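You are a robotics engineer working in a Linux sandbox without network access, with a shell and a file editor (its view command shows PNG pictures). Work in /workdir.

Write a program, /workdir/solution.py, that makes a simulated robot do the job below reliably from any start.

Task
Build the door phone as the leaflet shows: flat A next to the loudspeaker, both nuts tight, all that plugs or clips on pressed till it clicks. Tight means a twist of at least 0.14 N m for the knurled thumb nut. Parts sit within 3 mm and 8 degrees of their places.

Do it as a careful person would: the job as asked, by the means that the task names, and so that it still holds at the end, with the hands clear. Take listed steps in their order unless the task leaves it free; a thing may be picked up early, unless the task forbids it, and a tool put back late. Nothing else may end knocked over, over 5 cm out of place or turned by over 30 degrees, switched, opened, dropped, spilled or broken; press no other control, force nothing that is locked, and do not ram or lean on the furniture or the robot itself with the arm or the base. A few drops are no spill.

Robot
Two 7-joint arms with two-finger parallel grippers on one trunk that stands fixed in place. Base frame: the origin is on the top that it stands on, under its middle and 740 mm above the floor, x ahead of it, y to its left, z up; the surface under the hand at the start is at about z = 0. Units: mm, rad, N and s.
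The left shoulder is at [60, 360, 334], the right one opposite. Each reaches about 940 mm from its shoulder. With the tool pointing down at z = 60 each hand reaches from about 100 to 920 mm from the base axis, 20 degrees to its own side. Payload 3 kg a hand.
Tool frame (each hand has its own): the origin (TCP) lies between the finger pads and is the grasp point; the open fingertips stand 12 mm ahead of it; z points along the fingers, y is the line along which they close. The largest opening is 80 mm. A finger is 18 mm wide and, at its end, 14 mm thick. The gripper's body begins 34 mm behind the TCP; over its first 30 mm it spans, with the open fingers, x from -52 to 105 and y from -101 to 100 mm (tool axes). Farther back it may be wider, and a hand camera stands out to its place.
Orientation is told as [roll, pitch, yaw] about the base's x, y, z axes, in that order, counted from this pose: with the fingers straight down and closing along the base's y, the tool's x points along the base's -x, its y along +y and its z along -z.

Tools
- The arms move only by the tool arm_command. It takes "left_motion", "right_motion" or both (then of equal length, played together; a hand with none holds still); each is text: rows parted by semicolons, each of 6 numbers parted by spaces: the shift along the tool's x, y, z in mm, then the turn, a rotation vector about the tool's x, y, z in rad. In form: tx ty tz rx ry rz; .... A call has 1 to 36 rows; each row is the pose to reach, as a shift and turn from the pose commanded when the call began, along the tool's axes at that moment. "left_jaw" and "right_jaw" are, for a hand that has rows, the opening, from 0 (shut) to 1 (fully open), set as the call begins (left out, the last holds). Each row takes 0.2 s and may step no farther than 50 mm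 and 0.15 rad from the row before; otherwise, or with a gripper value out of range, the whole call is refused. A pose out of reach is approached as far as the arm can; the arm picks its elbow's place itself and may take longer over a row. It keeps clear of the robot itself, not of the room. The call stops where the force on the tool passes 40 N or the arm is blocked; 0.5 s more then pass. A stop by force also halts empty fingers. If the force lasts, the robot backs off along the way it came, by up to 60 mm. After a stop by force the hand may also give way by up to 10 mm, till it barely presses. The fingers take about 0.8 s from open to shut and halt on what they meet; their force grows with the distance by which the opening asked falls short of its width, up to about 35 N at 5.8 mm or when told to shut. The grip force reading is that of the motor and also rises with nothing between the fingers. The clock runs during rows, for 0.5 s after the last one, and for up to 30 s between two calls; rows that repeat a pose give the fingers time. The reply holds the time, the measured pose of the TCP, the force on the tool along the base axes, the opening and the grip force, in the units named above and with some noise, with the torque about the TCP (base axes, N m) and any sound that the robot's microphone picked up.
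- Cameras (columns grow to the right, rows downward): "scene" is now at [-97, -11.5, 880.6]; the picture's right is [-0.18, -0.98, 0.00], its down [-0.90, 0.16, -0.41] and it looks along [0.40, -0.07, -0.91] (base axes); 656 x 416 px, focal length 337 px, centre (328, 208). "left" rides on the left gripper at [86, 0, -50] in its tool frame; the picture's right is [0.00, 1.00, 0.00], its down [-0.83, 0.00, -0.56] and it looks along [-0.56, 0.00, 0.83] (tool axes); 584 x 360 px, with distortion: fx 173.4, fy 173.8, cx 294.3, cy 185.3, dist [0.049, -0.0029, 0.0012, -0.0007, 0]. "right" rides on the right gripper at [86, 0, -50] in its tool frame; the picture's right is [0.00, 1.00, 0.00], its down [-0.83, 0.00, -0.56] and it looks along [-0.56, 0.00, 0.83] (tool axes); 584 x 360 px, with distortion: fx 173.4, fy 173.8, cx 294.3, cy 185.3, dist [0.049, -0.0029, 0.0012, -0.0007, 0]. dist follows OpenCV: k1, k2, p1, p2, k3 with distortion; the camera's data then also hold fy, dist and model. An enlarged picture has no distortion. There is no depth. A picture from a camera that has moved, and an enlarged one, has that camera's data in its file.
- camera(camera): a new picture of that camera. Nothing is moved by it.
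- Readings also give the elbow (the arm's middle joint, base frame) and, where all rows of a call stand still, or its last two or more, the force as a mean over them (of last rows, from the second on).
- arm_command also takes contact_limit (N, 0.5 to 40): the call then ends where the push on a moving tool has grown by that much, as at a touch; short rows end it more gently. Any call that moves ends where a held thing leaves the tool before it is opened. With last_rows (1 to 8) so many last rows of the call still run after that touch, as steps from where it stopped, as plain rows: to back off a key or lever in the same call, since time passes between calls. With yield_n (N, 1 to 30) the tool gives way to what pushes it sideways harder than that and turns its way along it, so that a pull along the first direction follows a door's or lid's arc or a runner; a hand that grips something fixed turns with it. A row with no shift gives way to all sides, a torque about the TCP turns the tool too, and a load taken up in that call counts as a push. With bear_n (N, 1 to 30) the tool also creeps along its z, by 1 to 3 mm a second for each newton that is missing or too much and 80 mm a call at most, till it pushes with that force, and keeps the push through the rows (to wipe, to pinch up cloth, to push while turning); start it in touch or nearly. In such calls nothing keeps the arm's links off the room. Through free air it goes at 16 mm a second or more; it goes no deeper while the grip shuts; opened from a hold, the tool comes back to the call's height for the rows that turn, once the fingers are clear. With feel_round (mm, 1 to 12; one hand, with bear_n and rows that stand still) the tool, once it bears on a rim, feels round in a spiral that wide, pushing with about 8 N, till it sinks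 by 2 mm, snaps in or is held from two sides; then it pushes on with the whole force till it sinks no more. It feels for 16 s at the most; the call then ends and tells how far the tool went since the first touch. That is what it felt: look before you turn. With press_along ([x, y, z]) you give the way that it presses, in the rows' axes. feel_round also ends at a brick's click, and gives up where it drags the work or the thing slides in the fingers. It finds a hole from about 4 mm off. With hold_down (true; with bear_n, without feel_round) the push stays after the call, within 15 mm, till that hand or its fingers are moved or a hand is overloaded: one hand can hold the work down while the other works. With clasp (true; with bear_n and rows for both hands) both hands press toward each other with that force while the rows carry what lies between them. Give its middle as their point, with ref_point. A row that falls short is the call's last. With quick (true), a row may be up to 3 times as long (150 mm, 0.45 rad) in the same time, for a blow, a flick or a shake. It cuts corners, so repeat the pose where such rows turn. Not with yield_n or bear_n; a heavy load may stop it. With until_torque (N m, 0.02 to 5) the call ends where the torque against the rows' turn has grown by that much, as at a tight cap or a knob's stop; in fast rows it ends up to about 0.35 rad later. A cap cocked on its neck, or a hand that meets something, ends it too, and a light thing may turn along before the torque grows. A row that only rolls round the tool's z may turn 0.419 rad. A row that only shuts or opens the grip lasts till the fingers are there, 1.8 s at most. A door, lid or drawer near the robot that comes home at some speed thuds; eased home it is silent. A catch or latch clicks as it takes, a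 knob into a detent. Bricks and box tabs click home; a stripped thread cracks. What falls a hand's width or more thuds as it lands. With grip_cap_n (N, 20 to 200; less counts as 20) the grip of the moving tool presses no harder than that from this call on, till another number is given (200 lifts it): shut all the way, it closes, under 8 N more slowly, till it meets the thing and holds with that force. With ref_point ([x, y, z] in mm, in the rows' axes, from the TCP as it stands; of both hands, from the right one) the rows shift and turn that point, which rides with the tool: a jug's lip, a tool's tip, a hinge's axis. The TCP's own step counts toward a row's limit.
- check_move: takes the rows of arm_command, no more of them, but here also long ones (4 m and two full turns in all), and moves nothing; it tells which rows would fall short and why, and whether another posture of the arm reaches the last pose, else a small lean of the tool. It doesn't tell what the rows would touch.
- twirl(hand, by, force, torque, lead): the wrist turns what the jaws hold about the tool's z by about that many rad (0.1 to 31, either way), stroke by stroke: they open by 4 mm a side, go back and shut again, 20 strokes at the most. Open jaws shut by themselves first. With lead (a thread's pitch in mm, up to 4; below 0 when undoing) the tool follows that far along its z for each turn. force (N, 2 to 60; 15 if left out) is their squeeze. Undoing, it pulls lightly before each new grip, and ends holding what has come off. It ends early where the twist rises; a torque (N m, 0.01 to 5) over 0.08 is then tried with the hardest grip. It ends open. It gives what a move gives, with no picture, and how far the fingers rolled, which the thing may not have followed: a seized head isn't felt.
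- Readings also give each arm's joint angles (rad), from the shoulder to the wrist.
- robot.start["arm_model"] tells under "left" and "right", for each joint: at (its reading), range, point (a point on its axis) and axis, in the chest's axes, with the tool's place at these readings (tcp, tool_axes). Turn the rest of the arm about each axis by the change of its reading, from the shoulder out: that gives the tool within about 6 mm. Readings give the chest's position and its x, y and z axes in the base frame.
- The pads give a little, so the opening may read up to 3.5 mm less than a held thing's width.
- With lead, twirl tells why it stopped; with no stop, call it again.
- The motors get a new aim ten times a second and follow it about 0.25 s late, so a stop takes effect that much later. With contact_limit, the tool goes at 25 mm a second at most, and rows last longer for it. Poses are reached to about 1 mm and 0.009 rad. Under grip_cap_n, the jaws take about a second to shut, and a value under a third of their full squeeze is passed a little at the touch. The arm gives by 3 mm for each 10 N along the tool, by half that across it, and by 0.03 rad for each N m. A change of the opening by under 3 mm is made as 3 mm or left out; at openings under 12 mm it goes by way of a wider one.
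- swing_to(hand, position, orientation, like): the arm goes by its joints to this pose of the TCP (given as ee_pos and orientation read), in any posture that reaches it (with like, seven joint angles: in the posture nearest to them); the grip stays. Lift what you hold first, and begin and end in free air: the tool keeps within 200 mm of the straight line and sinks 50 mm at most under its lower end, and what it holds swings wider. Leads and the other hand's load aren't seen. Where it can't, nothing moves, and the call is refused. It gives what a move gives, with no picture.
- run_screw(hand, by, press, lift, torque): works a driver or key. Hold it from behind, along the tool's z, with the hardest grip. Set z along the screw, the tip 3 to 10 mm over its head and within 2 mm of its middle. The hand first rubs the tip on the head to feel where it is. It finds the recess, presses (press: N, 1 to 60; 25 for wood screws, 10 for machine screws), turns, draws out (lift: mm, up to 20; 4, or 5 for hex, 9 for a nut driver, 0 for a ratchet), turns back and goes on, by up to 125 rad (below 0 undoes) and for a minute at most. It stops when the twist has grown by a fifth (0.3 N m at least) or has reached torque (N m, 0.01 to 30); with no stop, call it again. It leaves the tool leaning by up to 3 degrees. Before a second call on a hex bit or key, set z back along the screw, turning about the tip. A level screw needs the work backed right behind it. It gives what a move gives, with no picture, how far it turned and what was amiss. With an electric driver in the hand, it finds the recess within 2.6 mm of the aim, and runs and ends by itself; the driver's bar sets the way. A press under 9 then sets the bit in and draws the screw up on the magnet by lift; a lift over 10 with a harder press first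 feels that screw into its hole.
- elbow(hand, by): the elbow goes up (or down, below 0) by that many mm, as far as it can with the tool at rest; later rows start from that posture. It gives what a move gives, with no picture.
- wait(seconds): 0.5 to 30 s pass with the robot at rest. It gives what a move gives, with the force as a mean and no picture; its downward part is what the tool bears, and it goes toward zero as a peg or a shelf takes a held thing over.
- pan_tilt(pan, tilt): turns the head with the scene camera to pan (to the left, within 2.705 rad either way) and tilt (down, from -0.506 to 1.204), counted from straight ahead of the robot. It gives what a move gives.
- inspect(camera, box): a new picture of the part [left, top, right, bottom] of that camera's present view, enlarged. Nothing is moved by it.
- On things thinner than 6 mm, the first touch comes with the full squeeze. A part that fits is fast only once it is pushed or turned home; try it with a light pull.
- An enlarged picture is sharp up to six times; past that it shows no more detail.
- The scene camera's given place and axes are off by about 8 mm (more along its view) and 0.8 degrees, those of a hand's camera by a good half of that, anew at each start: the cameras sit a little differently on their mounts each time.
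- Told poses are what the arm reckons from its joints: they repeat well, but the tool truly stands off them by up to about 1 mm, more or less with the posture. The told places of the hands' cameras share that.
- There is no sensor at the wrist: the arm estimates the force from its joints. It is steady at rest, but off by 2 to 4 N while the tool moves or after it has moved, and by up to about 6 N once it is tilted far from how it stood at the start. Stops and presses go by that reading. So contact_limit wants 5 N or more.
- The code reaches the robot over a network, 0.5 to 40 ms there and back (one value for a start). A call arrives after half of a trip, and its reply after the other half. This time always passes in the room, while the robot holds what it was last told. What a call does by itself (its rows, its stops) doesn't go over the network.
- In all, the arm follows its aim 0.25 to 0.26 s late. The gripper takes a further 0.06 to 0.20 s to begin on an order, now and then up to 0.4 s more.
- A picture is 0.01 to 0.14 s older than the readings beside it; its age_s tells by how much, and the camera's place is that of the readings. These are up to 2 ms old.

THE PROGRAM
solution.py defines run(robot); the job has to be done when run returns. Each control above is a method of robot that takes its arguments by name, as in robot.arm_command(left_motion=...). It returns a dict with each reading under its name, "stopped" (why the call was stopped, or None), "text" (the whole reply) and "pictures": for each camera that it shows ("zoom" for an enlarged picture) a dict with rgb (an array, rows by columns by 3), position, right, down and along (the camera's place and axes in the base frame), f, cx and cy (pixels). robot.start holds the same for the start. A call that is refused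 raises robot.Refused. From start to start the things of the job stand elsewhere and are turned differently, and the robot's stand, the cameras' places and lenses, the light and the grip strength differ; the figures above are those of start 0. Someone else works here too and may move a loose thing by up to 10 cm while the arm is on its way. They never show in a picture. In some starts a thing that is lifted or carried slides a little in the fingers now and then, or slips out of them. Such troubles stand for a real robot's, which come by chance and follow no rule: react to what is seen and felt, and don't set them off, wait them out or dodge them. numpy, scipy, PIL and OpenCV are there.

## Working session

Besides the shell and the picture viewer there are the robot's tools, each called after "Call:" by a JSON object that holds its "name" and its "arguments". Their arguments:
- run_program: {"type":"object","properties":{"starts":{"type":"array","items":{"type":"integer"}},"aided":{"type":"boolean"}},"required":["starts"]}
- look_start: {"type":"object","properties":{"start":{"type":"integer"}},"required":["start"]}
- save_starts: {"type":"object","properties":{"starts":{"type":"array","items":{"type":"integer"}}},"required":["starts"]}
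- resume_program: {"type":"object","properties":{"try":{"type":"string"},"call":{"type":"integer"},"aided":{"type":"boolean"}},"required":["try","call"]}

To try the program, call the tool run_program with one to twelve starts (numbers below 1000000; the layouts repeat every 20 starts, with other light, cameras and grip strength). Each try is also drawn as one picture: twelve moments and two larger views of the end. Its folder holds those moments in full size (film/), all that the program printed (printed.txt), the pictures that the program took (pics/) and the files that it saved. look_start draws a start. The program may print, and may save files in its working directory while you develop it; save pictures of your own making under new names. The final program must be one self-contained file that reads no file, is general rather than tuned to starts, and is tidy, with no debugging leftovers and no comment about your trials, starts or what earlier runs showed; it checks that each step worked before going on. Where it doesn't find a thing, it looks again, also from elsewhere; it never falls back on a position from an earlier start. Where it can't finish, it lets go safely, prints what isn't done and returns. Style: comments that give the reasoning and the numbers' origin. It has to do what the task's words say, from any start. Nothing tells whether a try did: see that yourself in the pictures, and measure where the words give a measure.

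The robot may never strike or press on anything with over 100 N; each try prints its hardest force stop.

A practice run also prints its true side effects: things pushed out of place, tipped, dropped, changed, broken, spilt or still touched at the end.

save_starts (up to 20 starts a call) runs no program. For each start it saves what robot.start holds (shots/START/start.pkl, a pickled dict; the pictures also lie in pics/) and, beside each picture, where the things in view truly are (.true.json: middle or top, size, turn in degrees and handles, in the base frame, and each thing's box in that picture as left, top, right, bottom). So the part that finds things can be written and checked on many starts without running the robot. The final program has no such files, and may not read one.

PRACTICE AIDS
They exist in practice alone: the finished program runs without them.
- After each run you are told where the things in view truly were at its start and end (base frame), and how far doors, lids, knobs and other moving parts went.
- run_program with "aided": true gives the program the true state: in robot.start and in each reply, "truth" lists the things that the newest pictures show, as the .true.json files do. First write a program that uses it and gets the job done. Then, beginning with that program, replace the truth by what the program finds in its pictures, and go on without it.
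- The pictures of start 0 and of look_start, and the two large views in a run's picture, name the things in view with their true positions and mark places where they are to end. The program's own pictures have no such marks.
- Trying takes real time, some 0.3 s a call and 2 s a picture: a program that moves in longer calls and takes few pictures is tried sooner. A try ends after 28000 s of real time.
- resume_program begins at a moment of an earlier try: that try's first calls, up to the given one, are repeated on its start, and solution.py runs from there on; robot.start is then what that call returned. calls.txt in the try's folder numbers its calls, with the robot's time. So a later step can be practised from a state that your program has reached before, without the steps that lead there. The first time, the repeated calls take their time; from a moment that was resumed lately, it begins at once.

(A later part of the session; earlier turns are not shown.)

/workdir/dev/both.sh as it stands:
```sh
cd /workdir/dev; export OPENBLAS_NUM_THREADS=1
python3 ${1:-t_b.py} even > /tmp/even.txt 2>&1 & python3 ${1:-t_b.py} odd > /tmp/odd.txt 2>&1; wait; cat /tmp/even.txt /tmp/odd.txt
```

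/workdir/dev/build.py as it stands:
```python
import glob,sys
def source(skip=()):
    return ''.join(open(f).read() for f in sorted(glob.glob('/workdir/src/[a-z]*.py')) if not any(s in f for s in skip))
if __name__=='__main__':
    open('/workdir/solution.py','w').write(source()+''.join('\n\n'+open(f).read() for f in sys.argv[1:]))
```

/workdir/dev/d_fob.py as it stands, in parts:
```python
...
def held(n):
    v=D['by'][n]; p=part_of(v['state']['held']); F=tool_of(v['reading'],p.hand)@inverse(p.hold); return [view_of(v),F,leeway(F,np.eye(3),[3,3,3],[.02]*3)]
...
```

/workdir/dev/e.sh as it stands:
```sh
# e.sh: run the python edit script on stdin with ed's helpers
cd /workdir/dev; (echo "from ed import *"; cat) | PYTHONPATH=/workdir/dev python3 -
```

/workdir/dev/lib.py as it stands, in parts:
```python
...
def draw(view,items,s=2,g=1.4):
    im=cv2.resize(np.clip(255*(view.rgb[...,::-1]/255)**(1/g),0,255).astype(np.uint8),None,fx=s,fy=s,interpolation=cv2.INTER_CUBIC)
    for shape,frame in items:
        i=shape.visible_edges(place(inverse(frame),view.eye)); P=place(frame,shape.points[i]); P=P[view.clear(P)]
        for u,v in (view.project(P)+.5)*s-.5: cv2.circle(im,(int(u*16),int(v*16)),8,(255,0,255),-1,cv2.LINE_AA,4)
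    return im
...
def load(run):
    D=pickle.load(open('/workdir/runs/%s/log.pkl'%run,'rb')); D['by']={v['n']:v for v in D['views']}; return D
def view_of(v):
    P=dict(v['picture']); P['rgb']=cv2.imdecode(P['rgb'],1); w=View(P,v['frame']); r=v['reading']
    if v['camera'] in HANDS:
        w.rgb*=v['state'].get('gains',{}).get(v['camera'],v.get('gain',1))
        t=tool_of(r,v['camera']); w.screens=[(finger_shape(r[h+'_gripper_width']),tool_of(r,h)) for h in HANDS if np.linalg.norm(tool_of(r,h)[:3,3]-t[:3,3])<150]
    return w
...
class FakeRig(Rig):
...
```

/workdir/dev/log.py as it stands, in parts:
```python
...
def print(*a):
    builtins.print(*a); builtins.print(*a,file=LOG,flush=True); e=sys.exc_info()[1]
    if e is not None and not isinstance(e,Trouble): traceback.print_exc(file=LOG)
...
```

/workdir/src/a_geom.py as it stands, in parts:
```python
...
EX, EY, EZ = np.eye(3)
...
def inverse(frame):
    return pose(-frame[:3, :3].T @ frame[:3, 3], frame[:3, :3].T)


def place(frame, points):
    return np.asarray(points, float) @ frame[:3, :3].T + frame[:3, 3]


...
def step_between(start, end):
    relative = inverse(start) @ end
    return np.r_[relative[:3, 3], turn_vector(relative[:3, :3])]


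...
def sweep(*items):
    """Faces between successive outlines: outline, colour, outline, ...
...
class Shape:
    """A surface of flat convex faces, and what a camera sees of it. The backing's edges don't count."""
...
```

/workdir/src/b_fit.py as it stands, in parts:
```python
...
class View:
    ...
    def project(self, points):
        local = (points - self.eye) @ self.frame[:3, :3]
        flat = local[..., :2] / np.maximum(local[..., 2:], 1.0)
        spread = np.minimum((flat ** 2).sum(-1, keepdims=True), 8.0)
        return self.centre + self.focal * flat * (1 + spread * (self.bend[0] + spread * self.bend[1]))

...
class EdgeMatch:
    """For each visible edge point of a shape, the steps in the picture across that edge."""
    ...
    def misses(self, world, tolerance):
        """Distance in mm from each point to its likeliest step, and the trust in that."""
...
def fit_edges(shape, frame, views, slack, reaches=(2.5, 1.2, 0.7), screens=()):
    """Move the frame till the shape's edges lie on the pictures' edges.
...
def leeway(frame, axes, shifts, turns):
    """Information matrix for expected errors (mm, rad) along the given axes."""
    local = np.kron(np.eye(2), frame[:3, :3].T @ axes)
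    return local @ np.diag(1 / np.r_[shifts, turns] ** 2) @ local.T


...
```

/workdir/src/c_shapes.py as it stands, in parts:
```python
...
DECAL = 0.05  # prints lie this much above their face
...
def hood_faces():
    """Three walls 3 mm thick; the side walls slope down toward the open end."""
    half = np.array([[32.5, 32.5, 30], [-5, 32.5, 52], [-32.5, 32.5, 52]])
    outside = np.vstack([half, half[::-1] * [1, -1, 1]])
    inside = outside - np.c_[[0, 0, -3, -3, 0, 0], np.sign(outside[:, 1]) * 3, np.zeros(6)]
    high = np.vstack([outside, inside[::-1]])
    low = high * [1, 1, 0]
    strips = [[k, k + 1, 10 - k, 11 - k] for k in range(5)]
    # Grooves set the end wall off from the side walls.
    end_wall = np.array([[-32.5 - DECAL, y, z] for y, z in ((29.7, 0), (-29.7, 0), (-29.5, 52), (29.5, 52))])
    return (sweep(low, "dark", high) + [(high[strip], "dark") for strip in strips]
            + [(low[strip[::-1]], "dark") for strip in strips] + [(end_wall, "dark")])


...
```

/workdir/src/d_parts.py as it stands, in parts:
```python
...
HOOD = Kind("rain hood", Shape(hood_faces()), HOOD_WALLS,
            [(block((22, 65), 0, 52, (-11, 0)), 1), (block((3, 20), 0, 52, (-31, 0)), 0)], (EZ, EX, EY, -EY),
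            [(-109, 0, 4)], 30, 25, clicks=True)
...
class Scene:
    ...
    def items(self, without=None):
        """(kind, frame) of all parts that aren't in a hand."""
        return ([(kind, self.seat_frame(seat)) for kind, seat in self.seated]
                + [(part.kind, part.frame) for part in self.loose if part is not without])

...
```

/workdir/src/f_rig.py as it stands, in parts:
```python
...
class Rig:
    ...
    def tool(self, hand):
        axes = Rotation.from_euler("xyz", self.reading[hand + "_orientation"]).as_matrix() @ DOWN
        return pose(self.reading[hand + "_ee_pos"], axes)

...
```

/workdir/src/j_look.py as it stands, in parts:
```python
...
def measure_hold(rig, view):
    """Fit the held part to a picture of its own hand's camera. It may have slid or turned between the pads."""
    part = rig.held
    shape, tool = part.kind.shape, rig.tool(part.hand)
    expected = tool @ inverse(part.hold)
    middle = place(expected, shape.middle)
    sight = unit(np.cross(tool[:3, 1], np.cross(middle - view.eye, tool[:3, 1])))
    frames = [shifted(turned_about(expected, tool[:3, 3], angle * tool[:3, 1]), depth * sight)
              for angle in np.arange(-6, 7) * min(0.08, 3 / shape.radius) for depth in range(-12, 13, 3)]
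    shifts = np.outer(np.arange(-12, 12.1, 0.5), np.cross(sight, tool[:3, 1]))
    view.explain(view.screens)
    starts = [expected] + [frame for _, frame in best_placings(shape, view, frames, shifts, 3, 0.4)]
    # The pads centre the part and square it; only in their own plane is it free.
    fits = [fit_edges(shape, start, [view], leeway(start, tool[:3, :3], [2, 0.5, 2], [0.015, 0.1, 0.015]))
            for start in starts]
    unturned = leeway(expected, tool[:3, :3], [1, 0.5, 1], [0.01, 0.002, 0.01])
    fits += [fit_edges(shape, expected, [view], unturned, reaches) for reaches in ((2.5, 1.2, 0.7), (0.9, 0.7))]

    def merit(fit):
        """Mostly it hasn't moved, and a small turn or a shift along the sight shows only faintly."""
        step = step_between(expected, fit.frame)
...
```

```bash
cd /workdir/dev; export OPENBLAS_NUM_THREADS=1; python3 t_hold.py hood 037 034_start43 034_start7 2>&1 | sed -E 's/ +/ /g; s/\[ /[/g' | cut -c1-200; sed -n '/^def fit_edges/,/^def [a-z_]*(/p' ../src/b_fit.py | head -90
```

```text
start44 593 0.66 err [-0.3 -0.6 -1.5] 0.61 [0.77 -3.09 -0.02] | 0.66 [0.69 -3.54 -0.01] | 0.45 [0.4 -2.87 -0.11] | 0.58 [-2.98 -5.27 -0.06] | 0.65 [0.77 -3.53 -0. ] | 0.35 [-0.4 0.28 -0. ]
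start44 597 0.61 err [-0.1 -0.3 -0.8] 0.61 [0. 0.18 -0.02] | 0.45 [1.19 1.7 -0.11] | 0.61 [0.04 0.22 -0.02] | 0.42 [1.06 1.97 -0.14] | 0.58 [-0.09 -0.04 -0. ] | 0.58 [-0.09 -0.04 -0. ]
start44 601 0.70 err [0.1 -1.1 -0.7] 0.70 [-0.09 -0.25 0. ] | 0.70 [-0.09 -0.25 0. ] | 0.70 [-0.09 -0.24 0. ] | 0.70 [-0.05 -0.21 0. ] | 0.70 [-0.05 -0.21 0. ] | 0.70 [-0.05 -0.21 0. ]
start46 654 0.61 err [-0.7 -0.1 -0.7] 0.61 [0.31 -0.24 0. ] | 0.33 [4. 8.77 -0.3 ] | 0.45 [0.24 1.43 -0.08] | 0.61 [0.31 -0.25 0. ] | 0.61 [0.33 -0.23 0. ] | 0.61 [0.32 -0.2 0. ]
start46 658 0.60 err [-0.9 -0.7 -0.1] 0.60 [0.32 0.31 0. ] | 0.31 [3.32 8.29 -0.29] | 0.60 [0.32 0.31 0. ] | 0.46 [-1.88 1.45 -0.08] | 0.60 [0.34 0.31 0. ] | 0.59 [0.34 0.32 0. ]
start46 662 0.60 err [-0.6 -0.3 0. ] 0.60 [0.3 -0. -0. ] | 0.33 [3.73 9.05 -0.31] | 0.63 [0.07 0.21 0.01] | 0.33 [2.16 7.35 -0.27] | 0.60 [0.23 -0.03 -0. ] | 0.60 [0.22 -0.02 -0. ]
start49 577 0.67 err [-0.3 0.8 0.4] 0.67 [-0.22 0.26 0.01] | 0.67 [-0.22 0.27 0.01] | 0.67 [-0.15 0.35 0.01] | 0.48 [0.52 1.7 -0.1 ] | 0.66 [-0.05 0.39 0. ] | 0.66 [-0.05 0.39 0. ]
start49 581 0.61 err [0.1 -0.1 0.3] 0.61 [-0.89 -0.11 0.01] | 0.48 [0.51 1.51 -0.09] | 0.49 [0.49 1.22 -0.07] | 0.62 [-0.89 -0.11 0.01] | 0.61 [-0.75 0.03 0. ] | 0.61 [-0.74 0.04 0. ]
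start49 585 0.67 err [-0.7 0.4 0.2] 0.69 [-0.31 -0.45 0.01] | 0.69 [-0.31 -0.45 0.01] | 0.68 [-0.29 -0.39 0.01] | 0.69 [-0.34 -0.47 0.01] | 0.67 [-0.17 -0.25 0. ] | 0.66 [-0.16 -0.26 0. ]
start50 584 0.62 err [-1.9 -2. -3.2] 0.62 [-2.78 -2.79 -0.01] | 0.62 [-2.81 -2.83 -0.01] | 0.62 [-2.82 -2.83 -0.01] | 0.62 [-2.81 -2.82 -0.01] | 0.58 [-2.75 -2.68 -0. ] | 0.37 [-0.73 -0.76 0. ]
start50 589 0.59 err [1.8 2.2 -3.5] 0.45 [-1.37 -1.53 -0.03] | 0.62 [3.18 3.27 0.04] | 0.43 [3.49 2.51 0.08] | 0.49 [-2.57 -2.74 -0.05] | 0.59 [0.38 0.29 -0. ] | 0.35 [0.46 0.38 -0. ]
start50 590 0.56 err [1. 2.1 -3.4] 0.52 [0.69 -0.4 0.05] | 0.57 [3.91 7.18 -0.04] | 0.56 [3.95 7.16 -0.04] | 0.53 [2.53 5.58 -0.06] | 0.56 [0.09 0.09 0. ] | 0.56 [0.09 0.09 0. ]
start50 593 0.56 err [1. 2.8 -2.9] 0.58 [0.07 -0.29 -0. ] | 0.51 [-6.64 -9.63 -0.03] | 0.58 [0.08 -0.29 -0. ] | 0.37 [-2.47 -3.08 -0.25] | 0.57 [0.08 -0.27 -0. ] | 0.56 [0.1 -0.24 -0. ]
start50 642 0.55 err [-0.4 -1.8 -1. ] 0.56 [-1.78 0.48 -0. ] | 0.56 [-1.75 0.57 -0.01] | 0.48 [-0.86 1.32 -0.05] | 0.35 [0.28 2.31 -0.2 ] | 0.55 [-1.72 0.49 -0. ] | 0.33 [-0.05 -0.17 -0. ]
start50 645 0.57 err [0.4 -1.2 -0.5] 0.57 [0.05 -0.11 -0. ] | 0.57 [0.05 -0.08 -0. ] | 0.49 [1.15 0.98 -0.07] | 0.57 [0.05 -0.11 -0. ] | 0.57 [0.07 -0.11 0. ] | 0.57 [0.08 -0.1 0. ]
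start50 649 0.62 err [0.1 -1.8 -1. ] 0.62 [0.01 0.15 -0. ] | 0.62 [0.01 0.16 -0. ] | 0.55 [0.54 0.62 -0.03] | 0.62 [0.01 0.16 -0. ] | 0.62 [0.01 0.14 -0. ] | 0.62 [0.01 0.14 -0. ]
start51 596 0.63 err [0. 0.1 -1.1] 0.63 [-0.55 -0.27 0.02] | 0.63 [-0.57 -0.3 0.03] | 0.63 [-0.53 -0.29 0.03] | 0.44 [-1.55 0.71 -0.14] | 0.60 [-0.23 -0.03 0. ] | 0.60 [-0.21 -0.03 0. ]
start51 601 0.54 err [-0.4 0.5 -1.2] 0.54 [-0.81 -0.36 0.03] | 0.30 [-1.71 0.56 -0.14] | 0.54 [-0.85 -0.41 0.03] | 0.28 [-2.6 0.52 -0.16] | 0.50 [-0.34 -0.07 0. ] | 0.49 [-0.36 -0.11 0. ]
start51 606 0.54 err [-0.3 0.1 -0.9] 0.54 [-0.15 -0.05 0.01] | 0.43 [-2.24 -2.99 0.04] | 0.54 [-0.21 -0.11 0.01] | 0.54 [-0.15 -0.05 0.01] | 0.51 [-0.2 -0.05 0. ] | 0.50 [-0.23 -0.09 0. ]
start52 594 0.62 err [0.1 0.2 -0.1] 0.61 [-0.43 0.22 0. ] | 0.61 [-0.44 0.23 0. ] | 0.47 [-0.2 1.46 -0.06] | 0.38 [1.96 5.7 -0.2 ] | 0.61 [-0.39 0.26 0. ] | 0.62 [-0.39 0.26 0. ]
start52 598 0.62 err [0.6 -0.1 0.2] 0.62 [0.22 -0.08 -0. ] | 0.29 [3.11 7.25 -0.27] | 0.31 [0.85 6.76 -0.27] | 0.61 [0.22 -0.07 -0. ] | 0.61 [0.19 -0.1 -0. ] | 0.62 [0.19 -0.09 -0. ]
start52 602 0.62 err [0.2 0.1 -0.4] 0.62 [-0.19 -0.05 0. ] | 0.38 [2.11 3.71 -0.16] | 0.62 [-0.19 -0.05 0. ] | 0.48 [0.46 0.86 -0.06] | 0.61 [-0.16 0. 0. ] | 0.60 [-0.15 -0.01 0. ]
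start53 619 0.68 err [-0.8 -0.3 -0.7] 0.67 [-0.18 -0.08 0.01] | 0.67 [-0.18 -0.08 0.01] | 0.67 [-0.17 -0.08 0.01] | 0.68 [-0.17 -0.04 0.01] | 0.65 [-0.04 -0.04 0. ] | 0.65 [-0.03 -0.05 0. ]
start53 623 0.63 err [0.7 -0.2 -0.1] 0.63 [-0.52 -0.45 0. ] | 0.63 [-0.51 -0.45 0. ] | 0.63 [-0.52 -0.45 0. ] | 0.47 [-0.93 0.91 -0.06] | 0.63 [-0.45 -0.42 0. ] | 0.63 [-0.46 -0.43 0. ]
start53 624 0.65 err [1.2 0.7 0.3] 0.65 [-0.57 0.35 -0.01] | 0.33 [-2.15 -9.49 0.33] | 0.65 [-0.56 0.38 -0.01] | 0.36 [-4.42 -11.09 0.21] | 0.61 [-0.53 0.18 -0. ] | 0.56 [-0.52 0.18 -0. ]
start53 628 0.69 err [0.7 0.6 -0.2] 0.69 [-0.15 0.24 0. ] | 0.69 [-0.15 0.24 0. ] | 0.69 [-0.15 0.24 0. ] | 0.63 [-4.57 -6.04 -0.01] | 0.68 [-0.12 0.23 0. ] | 0.68 [-0.13 0.23 0. ]
start43 597 0.66 err [0.5 0.2 -0.5] 0.67 [-0.21 -0.17 0.01] | 0.55 [-0.12 0.01 -0.02] | 0.48 [0.03 0.48 -0.06] | 0.57 [-0.06 -0.46 0.02] | 0.66 [-0.13 -0.1 0. ] | 0.66 [-0.13 -0.1 0. ]
start43 601 0.61 err [0.6 -0.7 0. ] 0.62 [0.48 -0.08 0.01] | 0.49 [1.72 1.35 -0.09] | 0.62 [0.51 -0.03 0.01] | 0.38 [-1.99 0.65 -0.13] | 0.61 [0.6 0.07 0. ] | 0.60 [0.6 0.06 0. ]
start43 606 0.67 err [0.7 -0.8 0.2] 0.66 [0.12 -0.33 0.01] | 0.66 [0.13 -0.32 0.01] | 0.66 [0.09 -0.37 0.01] | 0.39 [2.23 5.05 -0.32] | 0.67 [0.25 -0.21 -0. ] | 0.66 [0.26 -0.2 -0. ]
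start7 674 0.70 err [-0.8 0.4 0. ] 0.70 [0.22 -0.22 0. ] | 0.70 [0.22 -0.22 0. ] | 0.39 [-1.3 0.69 -0.14] | 0.47 [-0.58 0.26 -0.09] | 0.70 [0.23 -0.2 0. ] | 0.70 [0.23 -0.2 0. ]
start7 679 0.61 err [-0.3 -0.2 -0.5] 0.62 [-0.31 -0.08 0.01] | 0.62 [-0.29 -0.04 0.01] | 0.62 [-0.31 -0.07 0.01] | 0.62 [-0.25 0.08 0. ] | 0.61 [-0.22 0.03 0. ] | 0.61 [-0.22 0.03 0. ]
start7 684 0.68 err [-0.6 0.7 -0.5] 0.69 [0.03 -0.01 0.01] | 0.69 [0.03 -0.01 0.01] | 0.69 [0.11 0.08 0.01] | 0.69 [0.03 -0.02 0.01] | 0.68 [0.19 0.16 0. ] | 0.68 [0.19 0.16 0. ]
def fit_edges(shape, frame, views, slack, reaches=(2.5, 1.2, 0.7), screens=()):
    """Move the frame till the shape's edges lie on the pictures' edges.

    slack is a 6 x 6 information matrix that holds the frame near its first value.
    screens are (shape, frame) of things that the shape stands in, which hide some of its edges.
    """
    first = frame
    probes = np.diag([0.05] * 3 + [0.002] * 3)
    for reach in reaches:
        matches = [EdgeMatch(shape, frame, view, reach, screens) for view in views]
        matches = [match for match in matches if len(match.index) > 5]
        if not matches:
            return Fit(first, 0.0, 0.0, np.zeros((6, 6)))
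        slopes = [np.stack([m.moved(place(nudged(frame, probe), m.points)) / probe.sum()
                            for probe in probes], 1) for m in matches]
        for tolerance in reach * np.array([0.8, 0.6, 0.45, 0.35]):
            gained, pull = np.zeros((6, 6)), slack @ step_between(frame, first)
            for match, slope in zip(matches, slopes):
                miss, trust = match.misses(place(frame, match.points), tolerance)
                # Neighbouring points err alike, so each counts as good to 0.3 mm or 2 px only.
                weighted = slope.T * trust / max(0.3, 2 / match.scale) ** 2
                gained += weighted @ slope
                pull += weighted @ miss
            frame = nudged(frame, np.linalg.solve(gained + slack, pull))
    found = sum(m.misses(place(frame, m.points), max(0.6, 1.6 / m.scale))[1].sum() for m in matches)
    weight = sum(m.weights.sum() for m in matches)
    return Fit(frame, found / weight, weight * shape.spacing / len(matches), gained)


def leeway(frame, axes, shifts, turns):
```

```bash
cd /workdir/dev; export OPENBLAS_NUM_THREADS=1; cat > t15.py <<'E'
# replay measure_hold over all in-hand views; saves errors
from lib import *
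def truth_of(v,p):
    n={'name plate A':'red','name plate B':'yellow','name plate C':'teal'}.get(p.kind.name,p.kind.name); c=[t for t in v['truth'] if n in t['name']]
    return min(c,key=lambda t:np.linalg.norm(p.middle-t['centre'])) if c else None
runs=[d.split('/')[-1] for a in ('037','034_start43','034_start7') for d in sorted(glob.glob('/workdir/runs/%s*'%a))][sys.argv[1]=='odd'::2]; O={}
for run in runs:
    calls={int(l.split()[0]) for l in open('/workdir/runs/%s/log.txt'%run) if ' hold 0.' in l}
    for v in load(run)['views']:
        st=v['state']
        if v['n'] not in calls or not st['held']: continue
        rig=FakeRig(st,v['reading']); w=view_of(v); p=rig.held; T=rig.tool(p.hand); E=T@inverse(p.hold)
        try: measure_hold(rig,w)
        except Trouble: continue
        t=truth_of(v,p)
        if t: O[run[4:],v['n']]=(p.kind.name,p.score,p.middle-t['centre'],(p.middle-T[:3,3])@T[:3,1],step_between(E,p.frame))
pickle.dump(O,open('/tmp/h_%s_%s.pkl'%(__import__('os').environ['TAG'],sys.argv[1]),'wb'))
E
time TAG=old bash both.sh t15.py
cd ..; bash dev/e.sh <<'EOF'
sub('src/j_look.py',
('''    shifts = np.outer(np.arange(-12, 12.1, 0.5), np.cross(sight, tool[:3, 1]))
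''','''    # Across the pads it can be off only by what the camera is.
    shifts = [along * np.cross(sight, tool[:3, 1]) + across * tool[:3, 1]
              for along in np.arange(-12, 12.1, 0.5) for across in (0, -0.7, 0.7, -1.4, 1.4)]
'''),('frames, shifts, 3, 0.4)]\n    # The pads','frames, np.array(shifts), 3, 0.4)]\n    # The pads'))
EOF
cd dev; time TAG=new bash both.sh t15.py
cat > t16.py <<'E'
import pickle,numpy as np,sys,collections
np.set_printoptions(precision=2,suppress=True,linewidth=170)
L=lambda t:{**pickle.load(open('/tmp/h_%s_even.pkl'%t,'rb')),**pickle.load(open('/tmp/h_%s_odd.pkl'%t,'rb'))}
A,B=L(sys.argv[1]),L(sys.argv[2]); print(len(A),len(B))
for n,X in (('A',A),('B',B)):
    e=np.array([np.linalg.norm(x[2]) for x in X.values()]); print(n,np.percentile(e,[50,90,99]),(e>2.2).sum(),np.mean([x[1] for x in X.values()]))
for k in A:
    if k in B and (np.linalg.norm(A[k][2]-B[k][2])>.9 or np.linalg.norm(B[k][2])>2.6): print(k,A[k][0],'%.2f'%A[k][1],A[k][2].round(1),'%.1f'%A[k][3],'->','%.2f'%B[k][1],B[k][2].round(1),'%.1f'%B[k][3])
Y=collections.defaultdict(list)
for k,x in B.items():
    if x[0] in('round loudspeaker','loudspeaker','thumb nut','lens bezel','cover'): Y[k[0]].append(x[3])
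for k,y in Y.items(): print(k,np.round(y,1))
E
python3 t16.py old new
```

```text
522 522
A [0.97 1.6  2.62] 10 0.8299864245376626
B [0.98 1.61 2.54] 9 0.8302523978706619
('start44', 559) lens bezel 0.83 [-1.2 -2.  -2.6] 0.0 -> 0.80 [ 2.1  1.5 -1.1] -0.1
('start51', 338) bell push 0.71 [-0.5  0.9 -4.4] 0.1 -> 0.77 [ 0.6 -0.3 -1.5] -0.3
('start51', 413) bell push 0.73 [-0.5  0.  -0.7] -0.2 -> 0.68 [-0.4  1.  -0.6] -0.3
('start51', 601) rain hood 0.54 [-0.4  0.5 -1.2] -0.1 -> 0.59 [ 1.3  5.5 -2.9] -1.7
('start51', 606) rain hood 0.54 [-0.3  0.1 -0.9] -0.4 -> 0.58 [-2.   3.6 -2.3] 1.3
('start50', 344) bell push 0.82 [ 1.9 -1.  -1.5] 0.8 -> 0.81 [ 0.1 -0.3  0.4] 0.5
('start50', 584) rain hood 0.62 [-1.9 -2.  -3.2] -0.0 -> 0.63 [ 1.7 -0.5 -0.2] 1.2
('start50', 589) rain hood 0.59 [ 1.8  2.2 -3.5] -1.4 -> 0.59 [ 1.8  2.2 -3.5] -1.4
('start50', 593) rain hood 0.56 [ 1.   2.8 -2.9] -1.0 -> 0.56 [ 1.   2.8 -2.9] -1.0
start44 [ 0.5  0.3 -0.   0.2  0.7  0.2 -0.6 -0.6 -0.6  0.2  0.5  0.5  0.6  0.1 -0.1]
start49 [-0.3 -0.2  0.2 -0.6 -0.3 -0.5 -0.1 -0.1  0.3  0.6 -0.4 -0.5  0.4  0.4  0.1]
start51 [ 0.1 -0.5 -0.5  0.4 -0.3  0.   0.6 -0.2 -0.4  0.6 -0.2 -0.   0.5 -0.3 -0.5]
start53 [-0.3 -0.2 -0.  -0.7 -0.6 -0.7 -0.7 -0.5 -0.8  0.5 -0.3 -0.7 -0.6  0.5  0.4  0.2  0.2  0.2]
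start43 [-0.2 -0.4 -0.5 -0.7 -0.1 -0.5 -0.8  0.6  0.5 -0.1 -0.2 -0.  -0.1  0.5  0.5]
start46 [-0.2  0.5  0.9 -0.9 -0.9 -0.3 -0.1  0.2 -0.  -0.1 -0.6 -0.3  0.  -0.5 -0.3]
start50 [ 0.8  0.1  0.1 -0.6 -0.3 -0.4 -0.   0.5  0.7 -0.3  0.  -0.6  0.   0.   0.8  0.1  0.1]
start52 [-0.5 -0.1 -0.2 -0.5 -0.4 -0.3 -0.2 -0.4 -0.6 -0.2  0.1  0.  -0.3 -0.3 -0.7]
start54 [-0.7 -0.2 -0.1]
start7 [ 0.5 -0.3 -0.5  0.1  0.4  0.2  0.4  0.5  0.4  0.4 -0.5 -0.6  0.3 -0.6 -0.5]
real	0m30.750s
user	0m58.822s
sys	0m0.376s

real	0m31.965s
user	1m2.178s
sys	0m0.355s
```

```bash
cd /workdir/dev; export OPENBLAS_NUM_THREADS=1; cat > t17.py <<'E'
from lib import *
ims=[]
for run,n in (('034_start7',674),('037_start51',601),('037_start50',584),('037_start44',597)):
    D=load(run); v=D['by'][n]; st=v['state']; rig=FakeRig(st,v['reading']); w=view_of(v); p=rig.held; T=rig.tool(p.hand); E=T@inverse(p.hold)
    if n==584: measure_hold(rig,w); E=p.frame; w.screens=w.screens[:-1]
    f=fit_edges(HOOD.shape,E,[w],leeway(E,T[:3,:3],[2,.5,2],[.015,.1,.015])); print(f.found)
    m=EdgeMatch(HOOD.shape,f.frame,w,.7,()); miss,trust=m.misses(place(f.frame,m.points),max(.6,1.6/m.scale))
    s=3; im=draw(w,[],s,2.2)
    for (u,vv),t,wt in zip((w.project(place(f.frame,m.points))+.5)*s-.5,trust,m.weights): cv2.circle(im,(int(u*16),int(vv*16)),14,(0,255,0) if t/wt>.5 else (0,0,255),-1,cv2.LINE_AA,4)
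    c=(w.project(place(f.frame,HOOD.shape.middle))*s).astype(int); ims.append(im[max(c[1]-450,0):,max(c[0]-450,0):][:900,:900])
ims=[cv2.resize(i,(800,800))[::-1,::-1] for i in ims]
cv2.imwrite('/workdir/v/a.png',np.vstack([np.hstack(ims[:2]),np.hstack(ims[2:])]))
E
python3 t17.py; sed -n '/^class EdgeMatch/,/^def fit_edges/p' ../src/b_fit.py; grep -n "def faint" -A8 ../src/*.py | cut -d- -f3-
```

```text
0.6952747643257989
0.541418138186772
0.6350326999062026
0.6110777790507523
class EdgeMatch:
    """For each visible edge point of a shape, the steps in the picture across that edge."""

    CHOICES = 3

    def __init__(self, shape, frame, view, reach, screens):
        self.view = view
        eye = place(inverse(frame), view.eye)
        index = shape.visible_edges(eye, view.inside(view.project(place(frame, shape.points)), 3))
        self.index = index = index[view.clear(place(frame, shape.points[index]), screens)]
        if not len(index):
            return
        self.points = shape.apparent(index, eye)
        world = place(frame, self.points)
        self.scale = view.scale(world.mean(0))
        self.pixels = view.project(world)
        along = view.project(place(frame, self.points + shape.tangents[index])) - self.pixels
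        self.weights = shape.weights[index] * np.minimum(np.linalg.norm(along, axis=1) / self.scale, 1)
        along = unit(along)
        self.across = along[:, ::-1] * [1, -1]

        # Between two paints the step has a known direction; within one paint it is only shading.
        aside = unit(np.cross(shape.tangents[index], self.points - eye)) * 0.25
        sides = [shape.colours_seen(eye, shape.points[index] + way * aside) for way in (-1, 1)]
        paints = [np.array([PAINTS[colour][0] if colour not in ("", "steel", "chrome", UNKNOWN) else (np.nan,) * 3
                            for colour in side]) for side in sides]
        expected = unit(np.nan_to_num((paints[1] - paints[0]) / (paints[1] + paints[0] + 60)))
        self.weights = self.weights * np.where(faint(*sides), 0.3, 1)

        span = int(reach * self.scale) + 3
        offsets = np.arange(-span, span + 1)
        line = self.pixels[:, None] + offsets[:, None] * self.across[:, None]
        # Averaging along the edge takes out the grain.
        gap = np.clip(self.scale / 4, 0.7, 2.0)
        profile = sum(view.sample(line + k * gap * along[:, None]) for k in (-2, -1, 0, 1, 2)) / 5
        change = profile[:, 2:] - profile[:, :-2]
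        slope = np.linalg.norm(change, axis=2)
        slope *= np.einsum("nkc,nc->nk", change, expected) >= 0
        before, here, after = slope[:, :-2], slope[:, 1:-1], slope[:, 2:]
        # Steps count against the local brightness, as dark parts have faint edges.
        peaks = ((here >= before) & (here > after)) * here / (profile[:, 2:-2].mean(2) + 30)
        best = np.argsort(-peaks, axis=1)[:, :self.CHOICES]
        before, here, after, peaks = (np.take_along_axis(x, best, 1) for x in (before, here, after, peaks))
        fine = 0.5 * (before - after) / np.minimum(before - 2 * here + after, -1e-9)
        self.offsets = offsets[2:-2][best] + np.clip(fine, -0.5, 0.5)
        # Grain gives steps up to about 0.05; from 0.25 on an edge is beyond doubt.
        self.strengths = np.clip((peaks - 0.05) / 0.2, 0, 1)

    def moved(self, world):
        """How far, in mm across the edge, the points have moved in the picture."""
        return ((self.view.project(world) - self.pixels) * self.across).sum(-1) / self.scale

    def misses(self, world, tolerance):
        """Distance in mm from each point to its likeliest step, and the trust in that."""
        tolerance = max(tolerance, 0.7 / self.scale)
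        miss = self.offsets / self.scale - self.moved(world)[:, None]
        trust = self.strengths / (1 + (miss / tolerance) ** 2) ** 2
        rows, best = np.arange(len(miss)), trust.argmax(1)
        return miss[rows, best], trust[rows, best] * self.weights


@dataclass
class Fit:
    """A fitted frame, the share of the visible edges that was found, their length, and what they tell."""

    frame: np.ndarray
    found: float
    length: float
    information: np.ndarray


def fit_edges(shape, frame, views, slack, reaches=(2.5, 1.2, 0.7), screens=()):
../src/b_fit.py:53:def faint(one, other):
    """Is an edge between these paints ("" for the surroundings) likely to be faint?"""
    return (one == other) | (np.isin(one, ("", UNKNOWN)) & np.isin(other, ("", UNKNOWN)))


def edge_maps(rgb):
    """From 0 to 1, for each of eight directions: is there a step across it near this pixel?"""
    levels = cv2.GaussianBlur(np.log(rgb + 30), (0, 0), 0.8)
    dx, dy = (cv2.Sobel(levels, -1, *order, scale=1 / 8) for order in ((1, 0), (0, 1)))
```

View /workdir/v/a.png

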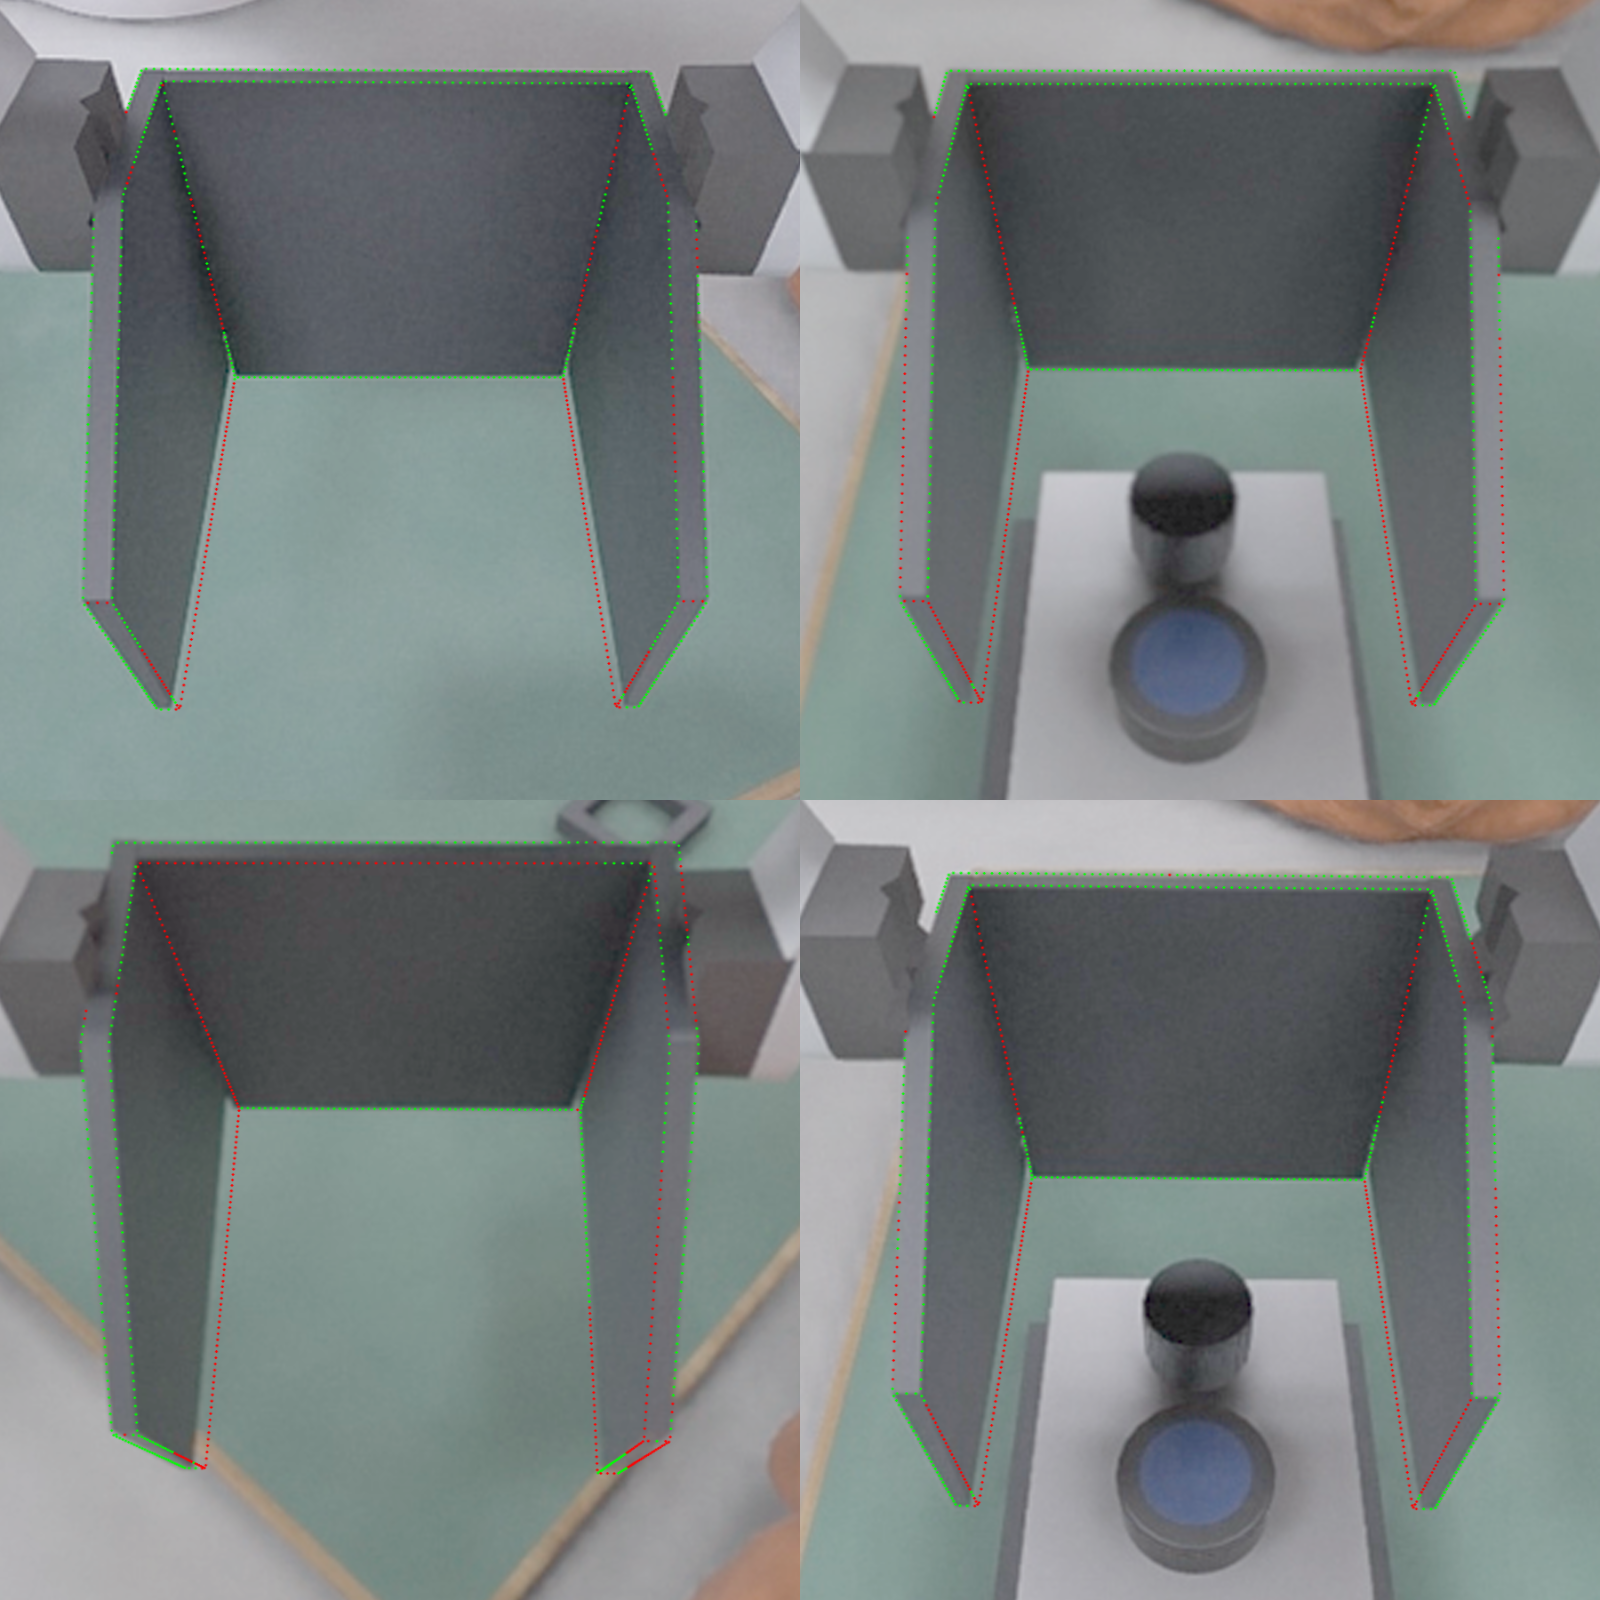

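```bash
cd /workdir/dev; export OPENBLAS_NUM_THREADS=1; sed -n '/^def sweep/,/^def /p' ../src/*.py | head -30; sed -n '/^class Shape/,/def hits/p' ../src/*.py; cat > t18.py <<'E'
from lib import *
def hf(c,h,e=0,t=3):
    half = np.array([[32.5, 32.5, 30], [-5, 32.5, 52], [-32.5, 32.5, 52]])
    outside = np.vstack([half, half[::-1] * [1, -1, 1]])
    def inner(side,end): return outside - np.c_[[0, 0, -end, -end, 0, 0], np.sign(outside[:, 1]) * side, np.zeros(6)]
    high = np.vstack([outside, inner(t,3)[::-1]])
    low = np.vstack([outside, inner(t-c,3-e)[::-1]])*[1,1,0]; mid=high*[1,1,0]+h*EZ
    strips = [[k, k + 1, 10 - k, 11 - k] for k in range(5)]
    end_wall = np.array([[-32.5 - DECAL, y, z] for y, z in ((29.7, 0), (-29.7, 0), (-29.5, 52), (29.5, 52))])
    return (sweep(low, "dark", mid,"dark", high) + [(high[strip], "dark") for strip in strips]
            + [(low[strip[::-1]], "dark") for strip in strips] + [(end_wall, "dark")])
C=[]
for run,ns in (('034_start7',(674,679,684)),('034_start43',(597,606)),('037_start51',(596,601)),('037_start44',(597,601)),('037_start53',(619,628)),('037_start49',(577,585)),('037_start52',(594,)),('037_start46',(654,))):
    D=load(run)
    for n in ns:
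        v=D['by'][n]; rig=FakeRig(v['state'],v['reading']); T=rig.tool(rig.held.hand); C.append((view_of(v),T,T@inverse(rig.held.hold)))
for a in [(.01,4),(1,4),(1,8),(1.5,3),(1.5,4),(1.5,6),(1.5,10),(2,4),(2,6),(1.5,6,1.5),(1.5,4,1.5),(1.2,6),(1.2,6,0,2.8),(1.2,30)]:
    S=Shape(hf(*a)); F=[fit_edges(S,E,[w],leeway(E,T[:3,:3],[2,.5,2],[.015,.1,.015])) for w,T,E in C]
    print(a,'%.3f'%np.mean([f.found for f in F]),'%.0f'%np.mean([f.found*f.length for f in F]),np.mean([step_between(c[2],f.frame) for c,f in zip(C,F)],0))
E
python3 t18.py
```

```text
def sweep(*items):
    """Faces between successive outlines: outline, colour, outline, ...

    The outlines run anticlockwise and follow the surface from below, up the
    outside and in over the top. A colour at either end closes that end.
    Returns a list of (corners, colour).
    """
    faces = []
    for i, colour in enumerate(items):
        if not isinstance(colour, str):
            continue
        if i == 0:
            faces.append((items[1][::-1], colour))
        elif i == len(items) - 1:
            faces.append((items[-2], colour))
        else:
            low, high = items[i - 1], items[i + 1]
            for k in range(len(low)):
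                faces.append((np.array([low[k - 1], low[k], high[k], high[k - 1]]), colour))
    return faces


# Radius of the edges of the moulded bodies, by their paint. Left out, it would put a part 2 mm too far away.
FILLETS = {"green": 1.0, "blue": 1.5, "red": 1.2, "yellow": 1.2, "teal": 1.2}


class Shape:
    """A surface of flat convex faces, and what a camera sees of it. The backing's edges don't count."""

    def __init__(self, faces, spacing=1.0, backing=()):
class Shape:
    """A surface of flat convex faces, and what a camera sees of it. The backing's edges don't count."""

    def __init__(self, faces, spacing=1.0, backing=()):
        self.faces, self.spacing = faces, spacing
        triangles, self.colours, edges = [], [], {}
        for corners, colour in [*faces, *backing]:
            triangles += [corners[[0, k - 1, k]] for k in range(2, len(corners))]
            self.colours += [colour] * (len(corners) - 2)
        for corners, colour in faces:
            normal = unit(np.cross(corners, np.roll(corners, -1, 0)).sum(0))
            for k in range(len(corners)):
                ends = corners[k - 1], corners[k]
                key = frozenset(tuple(np.round(end, 3)) for end in ends)
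                edges.setdefault(key, (ends, []))[1].append((normal, colour))
        self.triangles = np.array(triangles)
        self.colours = np.array(self.colours)
        self.corners = np.unique(self.triangles.reshape(-1, 3), axis=0)
        self.middle = (self.corners.min(0) + self.corners.max(0)) / 2
        self.radius = np.linalg.norm(self.corners - self.middle, axis=1).max()

        self.ends = np.array([ends for ends, _ in edges.values()])
        sides = [(met[0], met[-1], len(met)) for _, met in edges.values()]
        normals = np.array([[a[0], b[0]] for a, b, _ in sides])
        # Facets of a round wall (15 degrees apart) show only as its outline.
        crease = np.array([count == 1 or a[1] != b[1] or a[0] @ b[0] < 0.8
                           for a, b, count in sides])
        fillets = np.array([FILLETS.get(a[1], 0) * (count == 2 and a[1] == b[1]) for a, b, count in sides])
        run = self.ends[:, 1] - self.ends[:, 0]
        length = np.linalg.norm(run, axis=1)
        counts = np.maximum(1, np.round(length / spacing)).astype(int)
        self.edge = np.repeat(np.arange(len(counts)), counts)
        self.share = np.concatenate([(np.arange(n) + 0.5) / n for n in counts])
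        self.points = self.ends[self.edge, 0] + self.share[:, None] * run[self.edge]
        self.tangents = unit(run)[self.edge]
        self.normals, self.crease, self.fillets = normals[self.edge], crease[self.edge], fillets[self.edge]
        self.weights = (length / counts / spacing)[self.edge]

    def hits(self, eye, targets):
(0.01, 4) 0.652 281 [-0.17  0.03 -0.11 -0.    0.01 -0.  ]
(1, 4) 0.791 342 [-0.08  0.03  0.01 -0.    0.   -0.  ]
(1, 8) 0.790 341 [-0.08  0.03  0.01 -0.    0.   -0.  ]
(1.5, 3) 0.759 325 [-0.07  0.06  0.01  0.    0.   -0.  ]
(1.5, 4) 0.803 344 [-0.15  0.01 -0.12 -0.    0.01  0.  ]
(1.5, 6) 0.759 329 [-0.27  0.03 -0.27 -0.    0.01 -0.  ]
(1.5, 10) 0.757 327 [-0.26  0.04 -0.26 -0.    0.01 -0.  ]
(2, 4) 0.801 343 [-0.15  0.   -0.13 -0.    0.01  0.  ]
(2, 6) 0.693 297 [-0.26  0.03 -0.27 -0.    0.01 -0.  ]
(1.5, 6, 1.5) 0.715 310 [ 0.26  0.04  0.07 -0.   -0.01 -0.  ]
(1.5, 4, 1.5) 0.782 336 [ 0.26  0.01  0.06 -0.   -0.01 -0.  ]
(1.2, 6) 0.811 351 [-0.16  0.02 -0.11 -0.    0.01 -0.  ]
(1.2, 6, 0, 2.8) 0.793 342 [-0.32  0.02 -0.29 -0.    0.01 -0.  ]
(1.2, 30) 0.811 350 [-0.17  0.02 -0.1  -0.    0.01 -0.  ]
```

```bash
cd /workdir; bash dev/e.sh <<'EOF'
sub('src/c_shapes.py',
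('''    """Three walls 3 mm thick; the side walls slope down toward the open end."""''','''    """Three walls 3 mm thick; the side walls slope down toward the open end and have a lead-in below."""'''),
('''    low = high * [1, 1, 0]
    strips''','''    throat = high * [1, 1, 0] + 6 * EZ
    low = high * [1, 1, 0] + 1.2 * np.outer(np.sign(high[:, 1]) * (np.arange(12) >= 6), EY)
    strips'''),
('sweep(low, "dark", high) + [(high[strip]','sweep(low, "dark", throat, "dark", high) + [(high[strip]'))
EOF
cd dev; export OPENBLAS_NUM_THREADS=1; TAG=new bash both.sh t15.py; python3 t16.py old new | head -12
cat > t19.py <<'E'
# per model edge: signed offset of the strongest step, over in-hand views
from lib import *
import collections
O=collections.defaultdict(list)
runs=[d.split('/')[-1] for a in ('037','034_start43','034_start7') for d in sorted(glob.glob('/workdir/runs/%s*'%a))]
for run in runs:
    calls={int(l.split()[0]) for l in open('/workdir/runs/%s/log.txt'%run) if ' hold 0.' in l}
    for v in load(run)['views']:
        st=v['state']
        if v['n'] not in calls or not st['held']: continue
        rig=FakeRig(st,v['reading']); w=view_of(v); p=rig.held; S=p.kind.shape
        try: measure_hold(rig,w)
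        except Trouble: continue
        w.screens=w.screens[:-1]; m=EdgeMatch(S,p.frame,w,1.6,()); W=place(p.frame,m.points); miss,trust=m.misses(W,.6)
        out=np.sign(((m.pixels-w.project(p.middle))*m.across).sum(1))
        for i,off,s,t,wt in zip(m.index,m.offsets[:,0]/m.scale*out,m.strengths[:,0],trust,m.weights):
            a,b=S.ends[S.edge[i]]
            key=(tuple(np.round([np.hypot(*a[:2]),a[2]],1)),tuple(np.round([np.hypot(*b[:2]),b[2]],1))) if p.kind.symmetry==0 else (tuple(np.round(np.abs(a),1)),tuple(np.round(np.abs(b),1)))
            O[p.kind.name[:10],tuple(sorted(key))].append((off,s,t,wt))
tot=collections.Counter()
for (k,e),x in O.items(): tot[k]+=np.array(x)[:,3].sum()
for (k,e),x in sorted(O.items()):
    x=np.array(x); share=x[:,3].sum()/tot[k]; f=x[:,2].sum()/x[:,3].sum()
    if share>.025 and f<.7: print(k,np.array(e).tolist(),'share %.2f found %.2f strength %.2f off'%(share,f,np.median(x[:,1])),np.percentile(x[x[:,1]>.3,0],[25,50,75]) if (x[:,1]>.3).any() else '')
E
python3 t19.py
```

```text
522 522
A [0.97 1.6  2.62] 10 0.8299864245376626
B [0.97 1.59 2.1 ] 5 0.8393106676983604
('start44', 559) lens bezel 0.83 [-1.2 -2.  -2.6] 0.0 -> 0.80 [ 2.1  1.5 -1.1] -0.1
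('start51', 338) bell push 0.71 [-0.5  0.9 -4.4] 0.1 -> 0.77 [ 0.6 -0.3 -1.5] -0.3
('start51', 413) bell push 0.73 [-0.5  0.  -0.7] -0.2 -> 0.68 [-0.4  1.  -0.6] -0.3
('start50', 344) bell push 0.82 [ 1.9 -1.  -1.5] 0.8 -> 0.81 [ 0.1 -0.3  0.4] 0.5
('start50', 584) rain hood 0.62 [-1.9 -2.  -3.2] -0.0 -> 0.79 [ 1.8 -0.7 -0.3] 1.4
('start50', 589) rain hood 0.59 [ 1.8  2.2 -3.5] -1.4 -> 0.76 [ 0.4 -1.5 -0.5] 0.1
('start50', 593) rain hood 0.56 [ 1.   2.8 -2.9] -1.0 -> 0.62 [-0.4 -0.9 -0. ] 0.4
start44 [ 0.5  0.3 -0.   0.2  0.7  0.2 -0.6 -0.6 -0.6  0.2  0.5  0.5  0.6  0.1 -0.1]
start49 [-0.3 -0.2  0.2 -0.6 -0.3 -0.5 -0.1 -0.1  0.3  0.6 -0.4 -0.5  0.4  0.4  0.1]
bell push [[6.5, 25.0], [6.5, 25.0]] share 0.15 found 0.69 strength 1.00 off [-0.01  0.25  1.48]
camera mod [[10.0, 10.0, 0.0], [10.0, 10.0, 0.0]] share 0.06 found 0.42 strength 1.00 off [-0.58 -0.51 -0.41]
cover [[78.0, 21.0, 30.0], [106.0, 21.0, 30.0]] share 0.04 found 0.55 strength 1.00 off [0.   0.25 0.46]
fob reader [[9.0, 13.0, 0.0], [9.0, 13.0, 0.0]] share 0.07 found 0.47 strength 1.00 off [-0.57 -0.47 -0.37]
lens bezel [[9.0, 12.0], [9.0, 12.0]] share 0.32 found 0.62 strength 0.98 off [-0.14 -0.    0.04]
lens bezel [[13.0, 11.0], [13.0, 11.0]] share 0.13 found 0.65 strength 1.00 off [-0.47  0.01  0.9 ]
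loudspeake [[5.0, 15.0], [5.0, 15.0]] share 0.12 found 0.66 strength 1.00 off [0.12 0.3  0.34]
loudspeake [[18.0, 0.0], [18.0, 15.0]] share 0.07 found 0.67 strength 1.00 off [-0.34 -0.07  0.  ]
name plate [[7.0, 13.0, 7.0], [7.0, 13.0, 7.0]] share 0.11 found 0.64 strength 0.69 off [-0.04  0.02  0.13]
rain hood [[5.0, 32.5, 52.0], [32.5, 32.5, 30.0]] share 0.19 found 0.64 strength 1.00 off [0.02 0.05 0.12]
rain hood [[5.0, 32.5, 52.0], [32.5, 32.5, 52.0]] share 0.05 found 0.69 strength 1.00 off [-0.05  0.01  0.27]
rain hood [[29.5, 29.5, 6.0], [29.5, 29.5, 52.0]] share 0.05 found 0.36 strength 0.58 off [-0.26  0.16  0.99]
```

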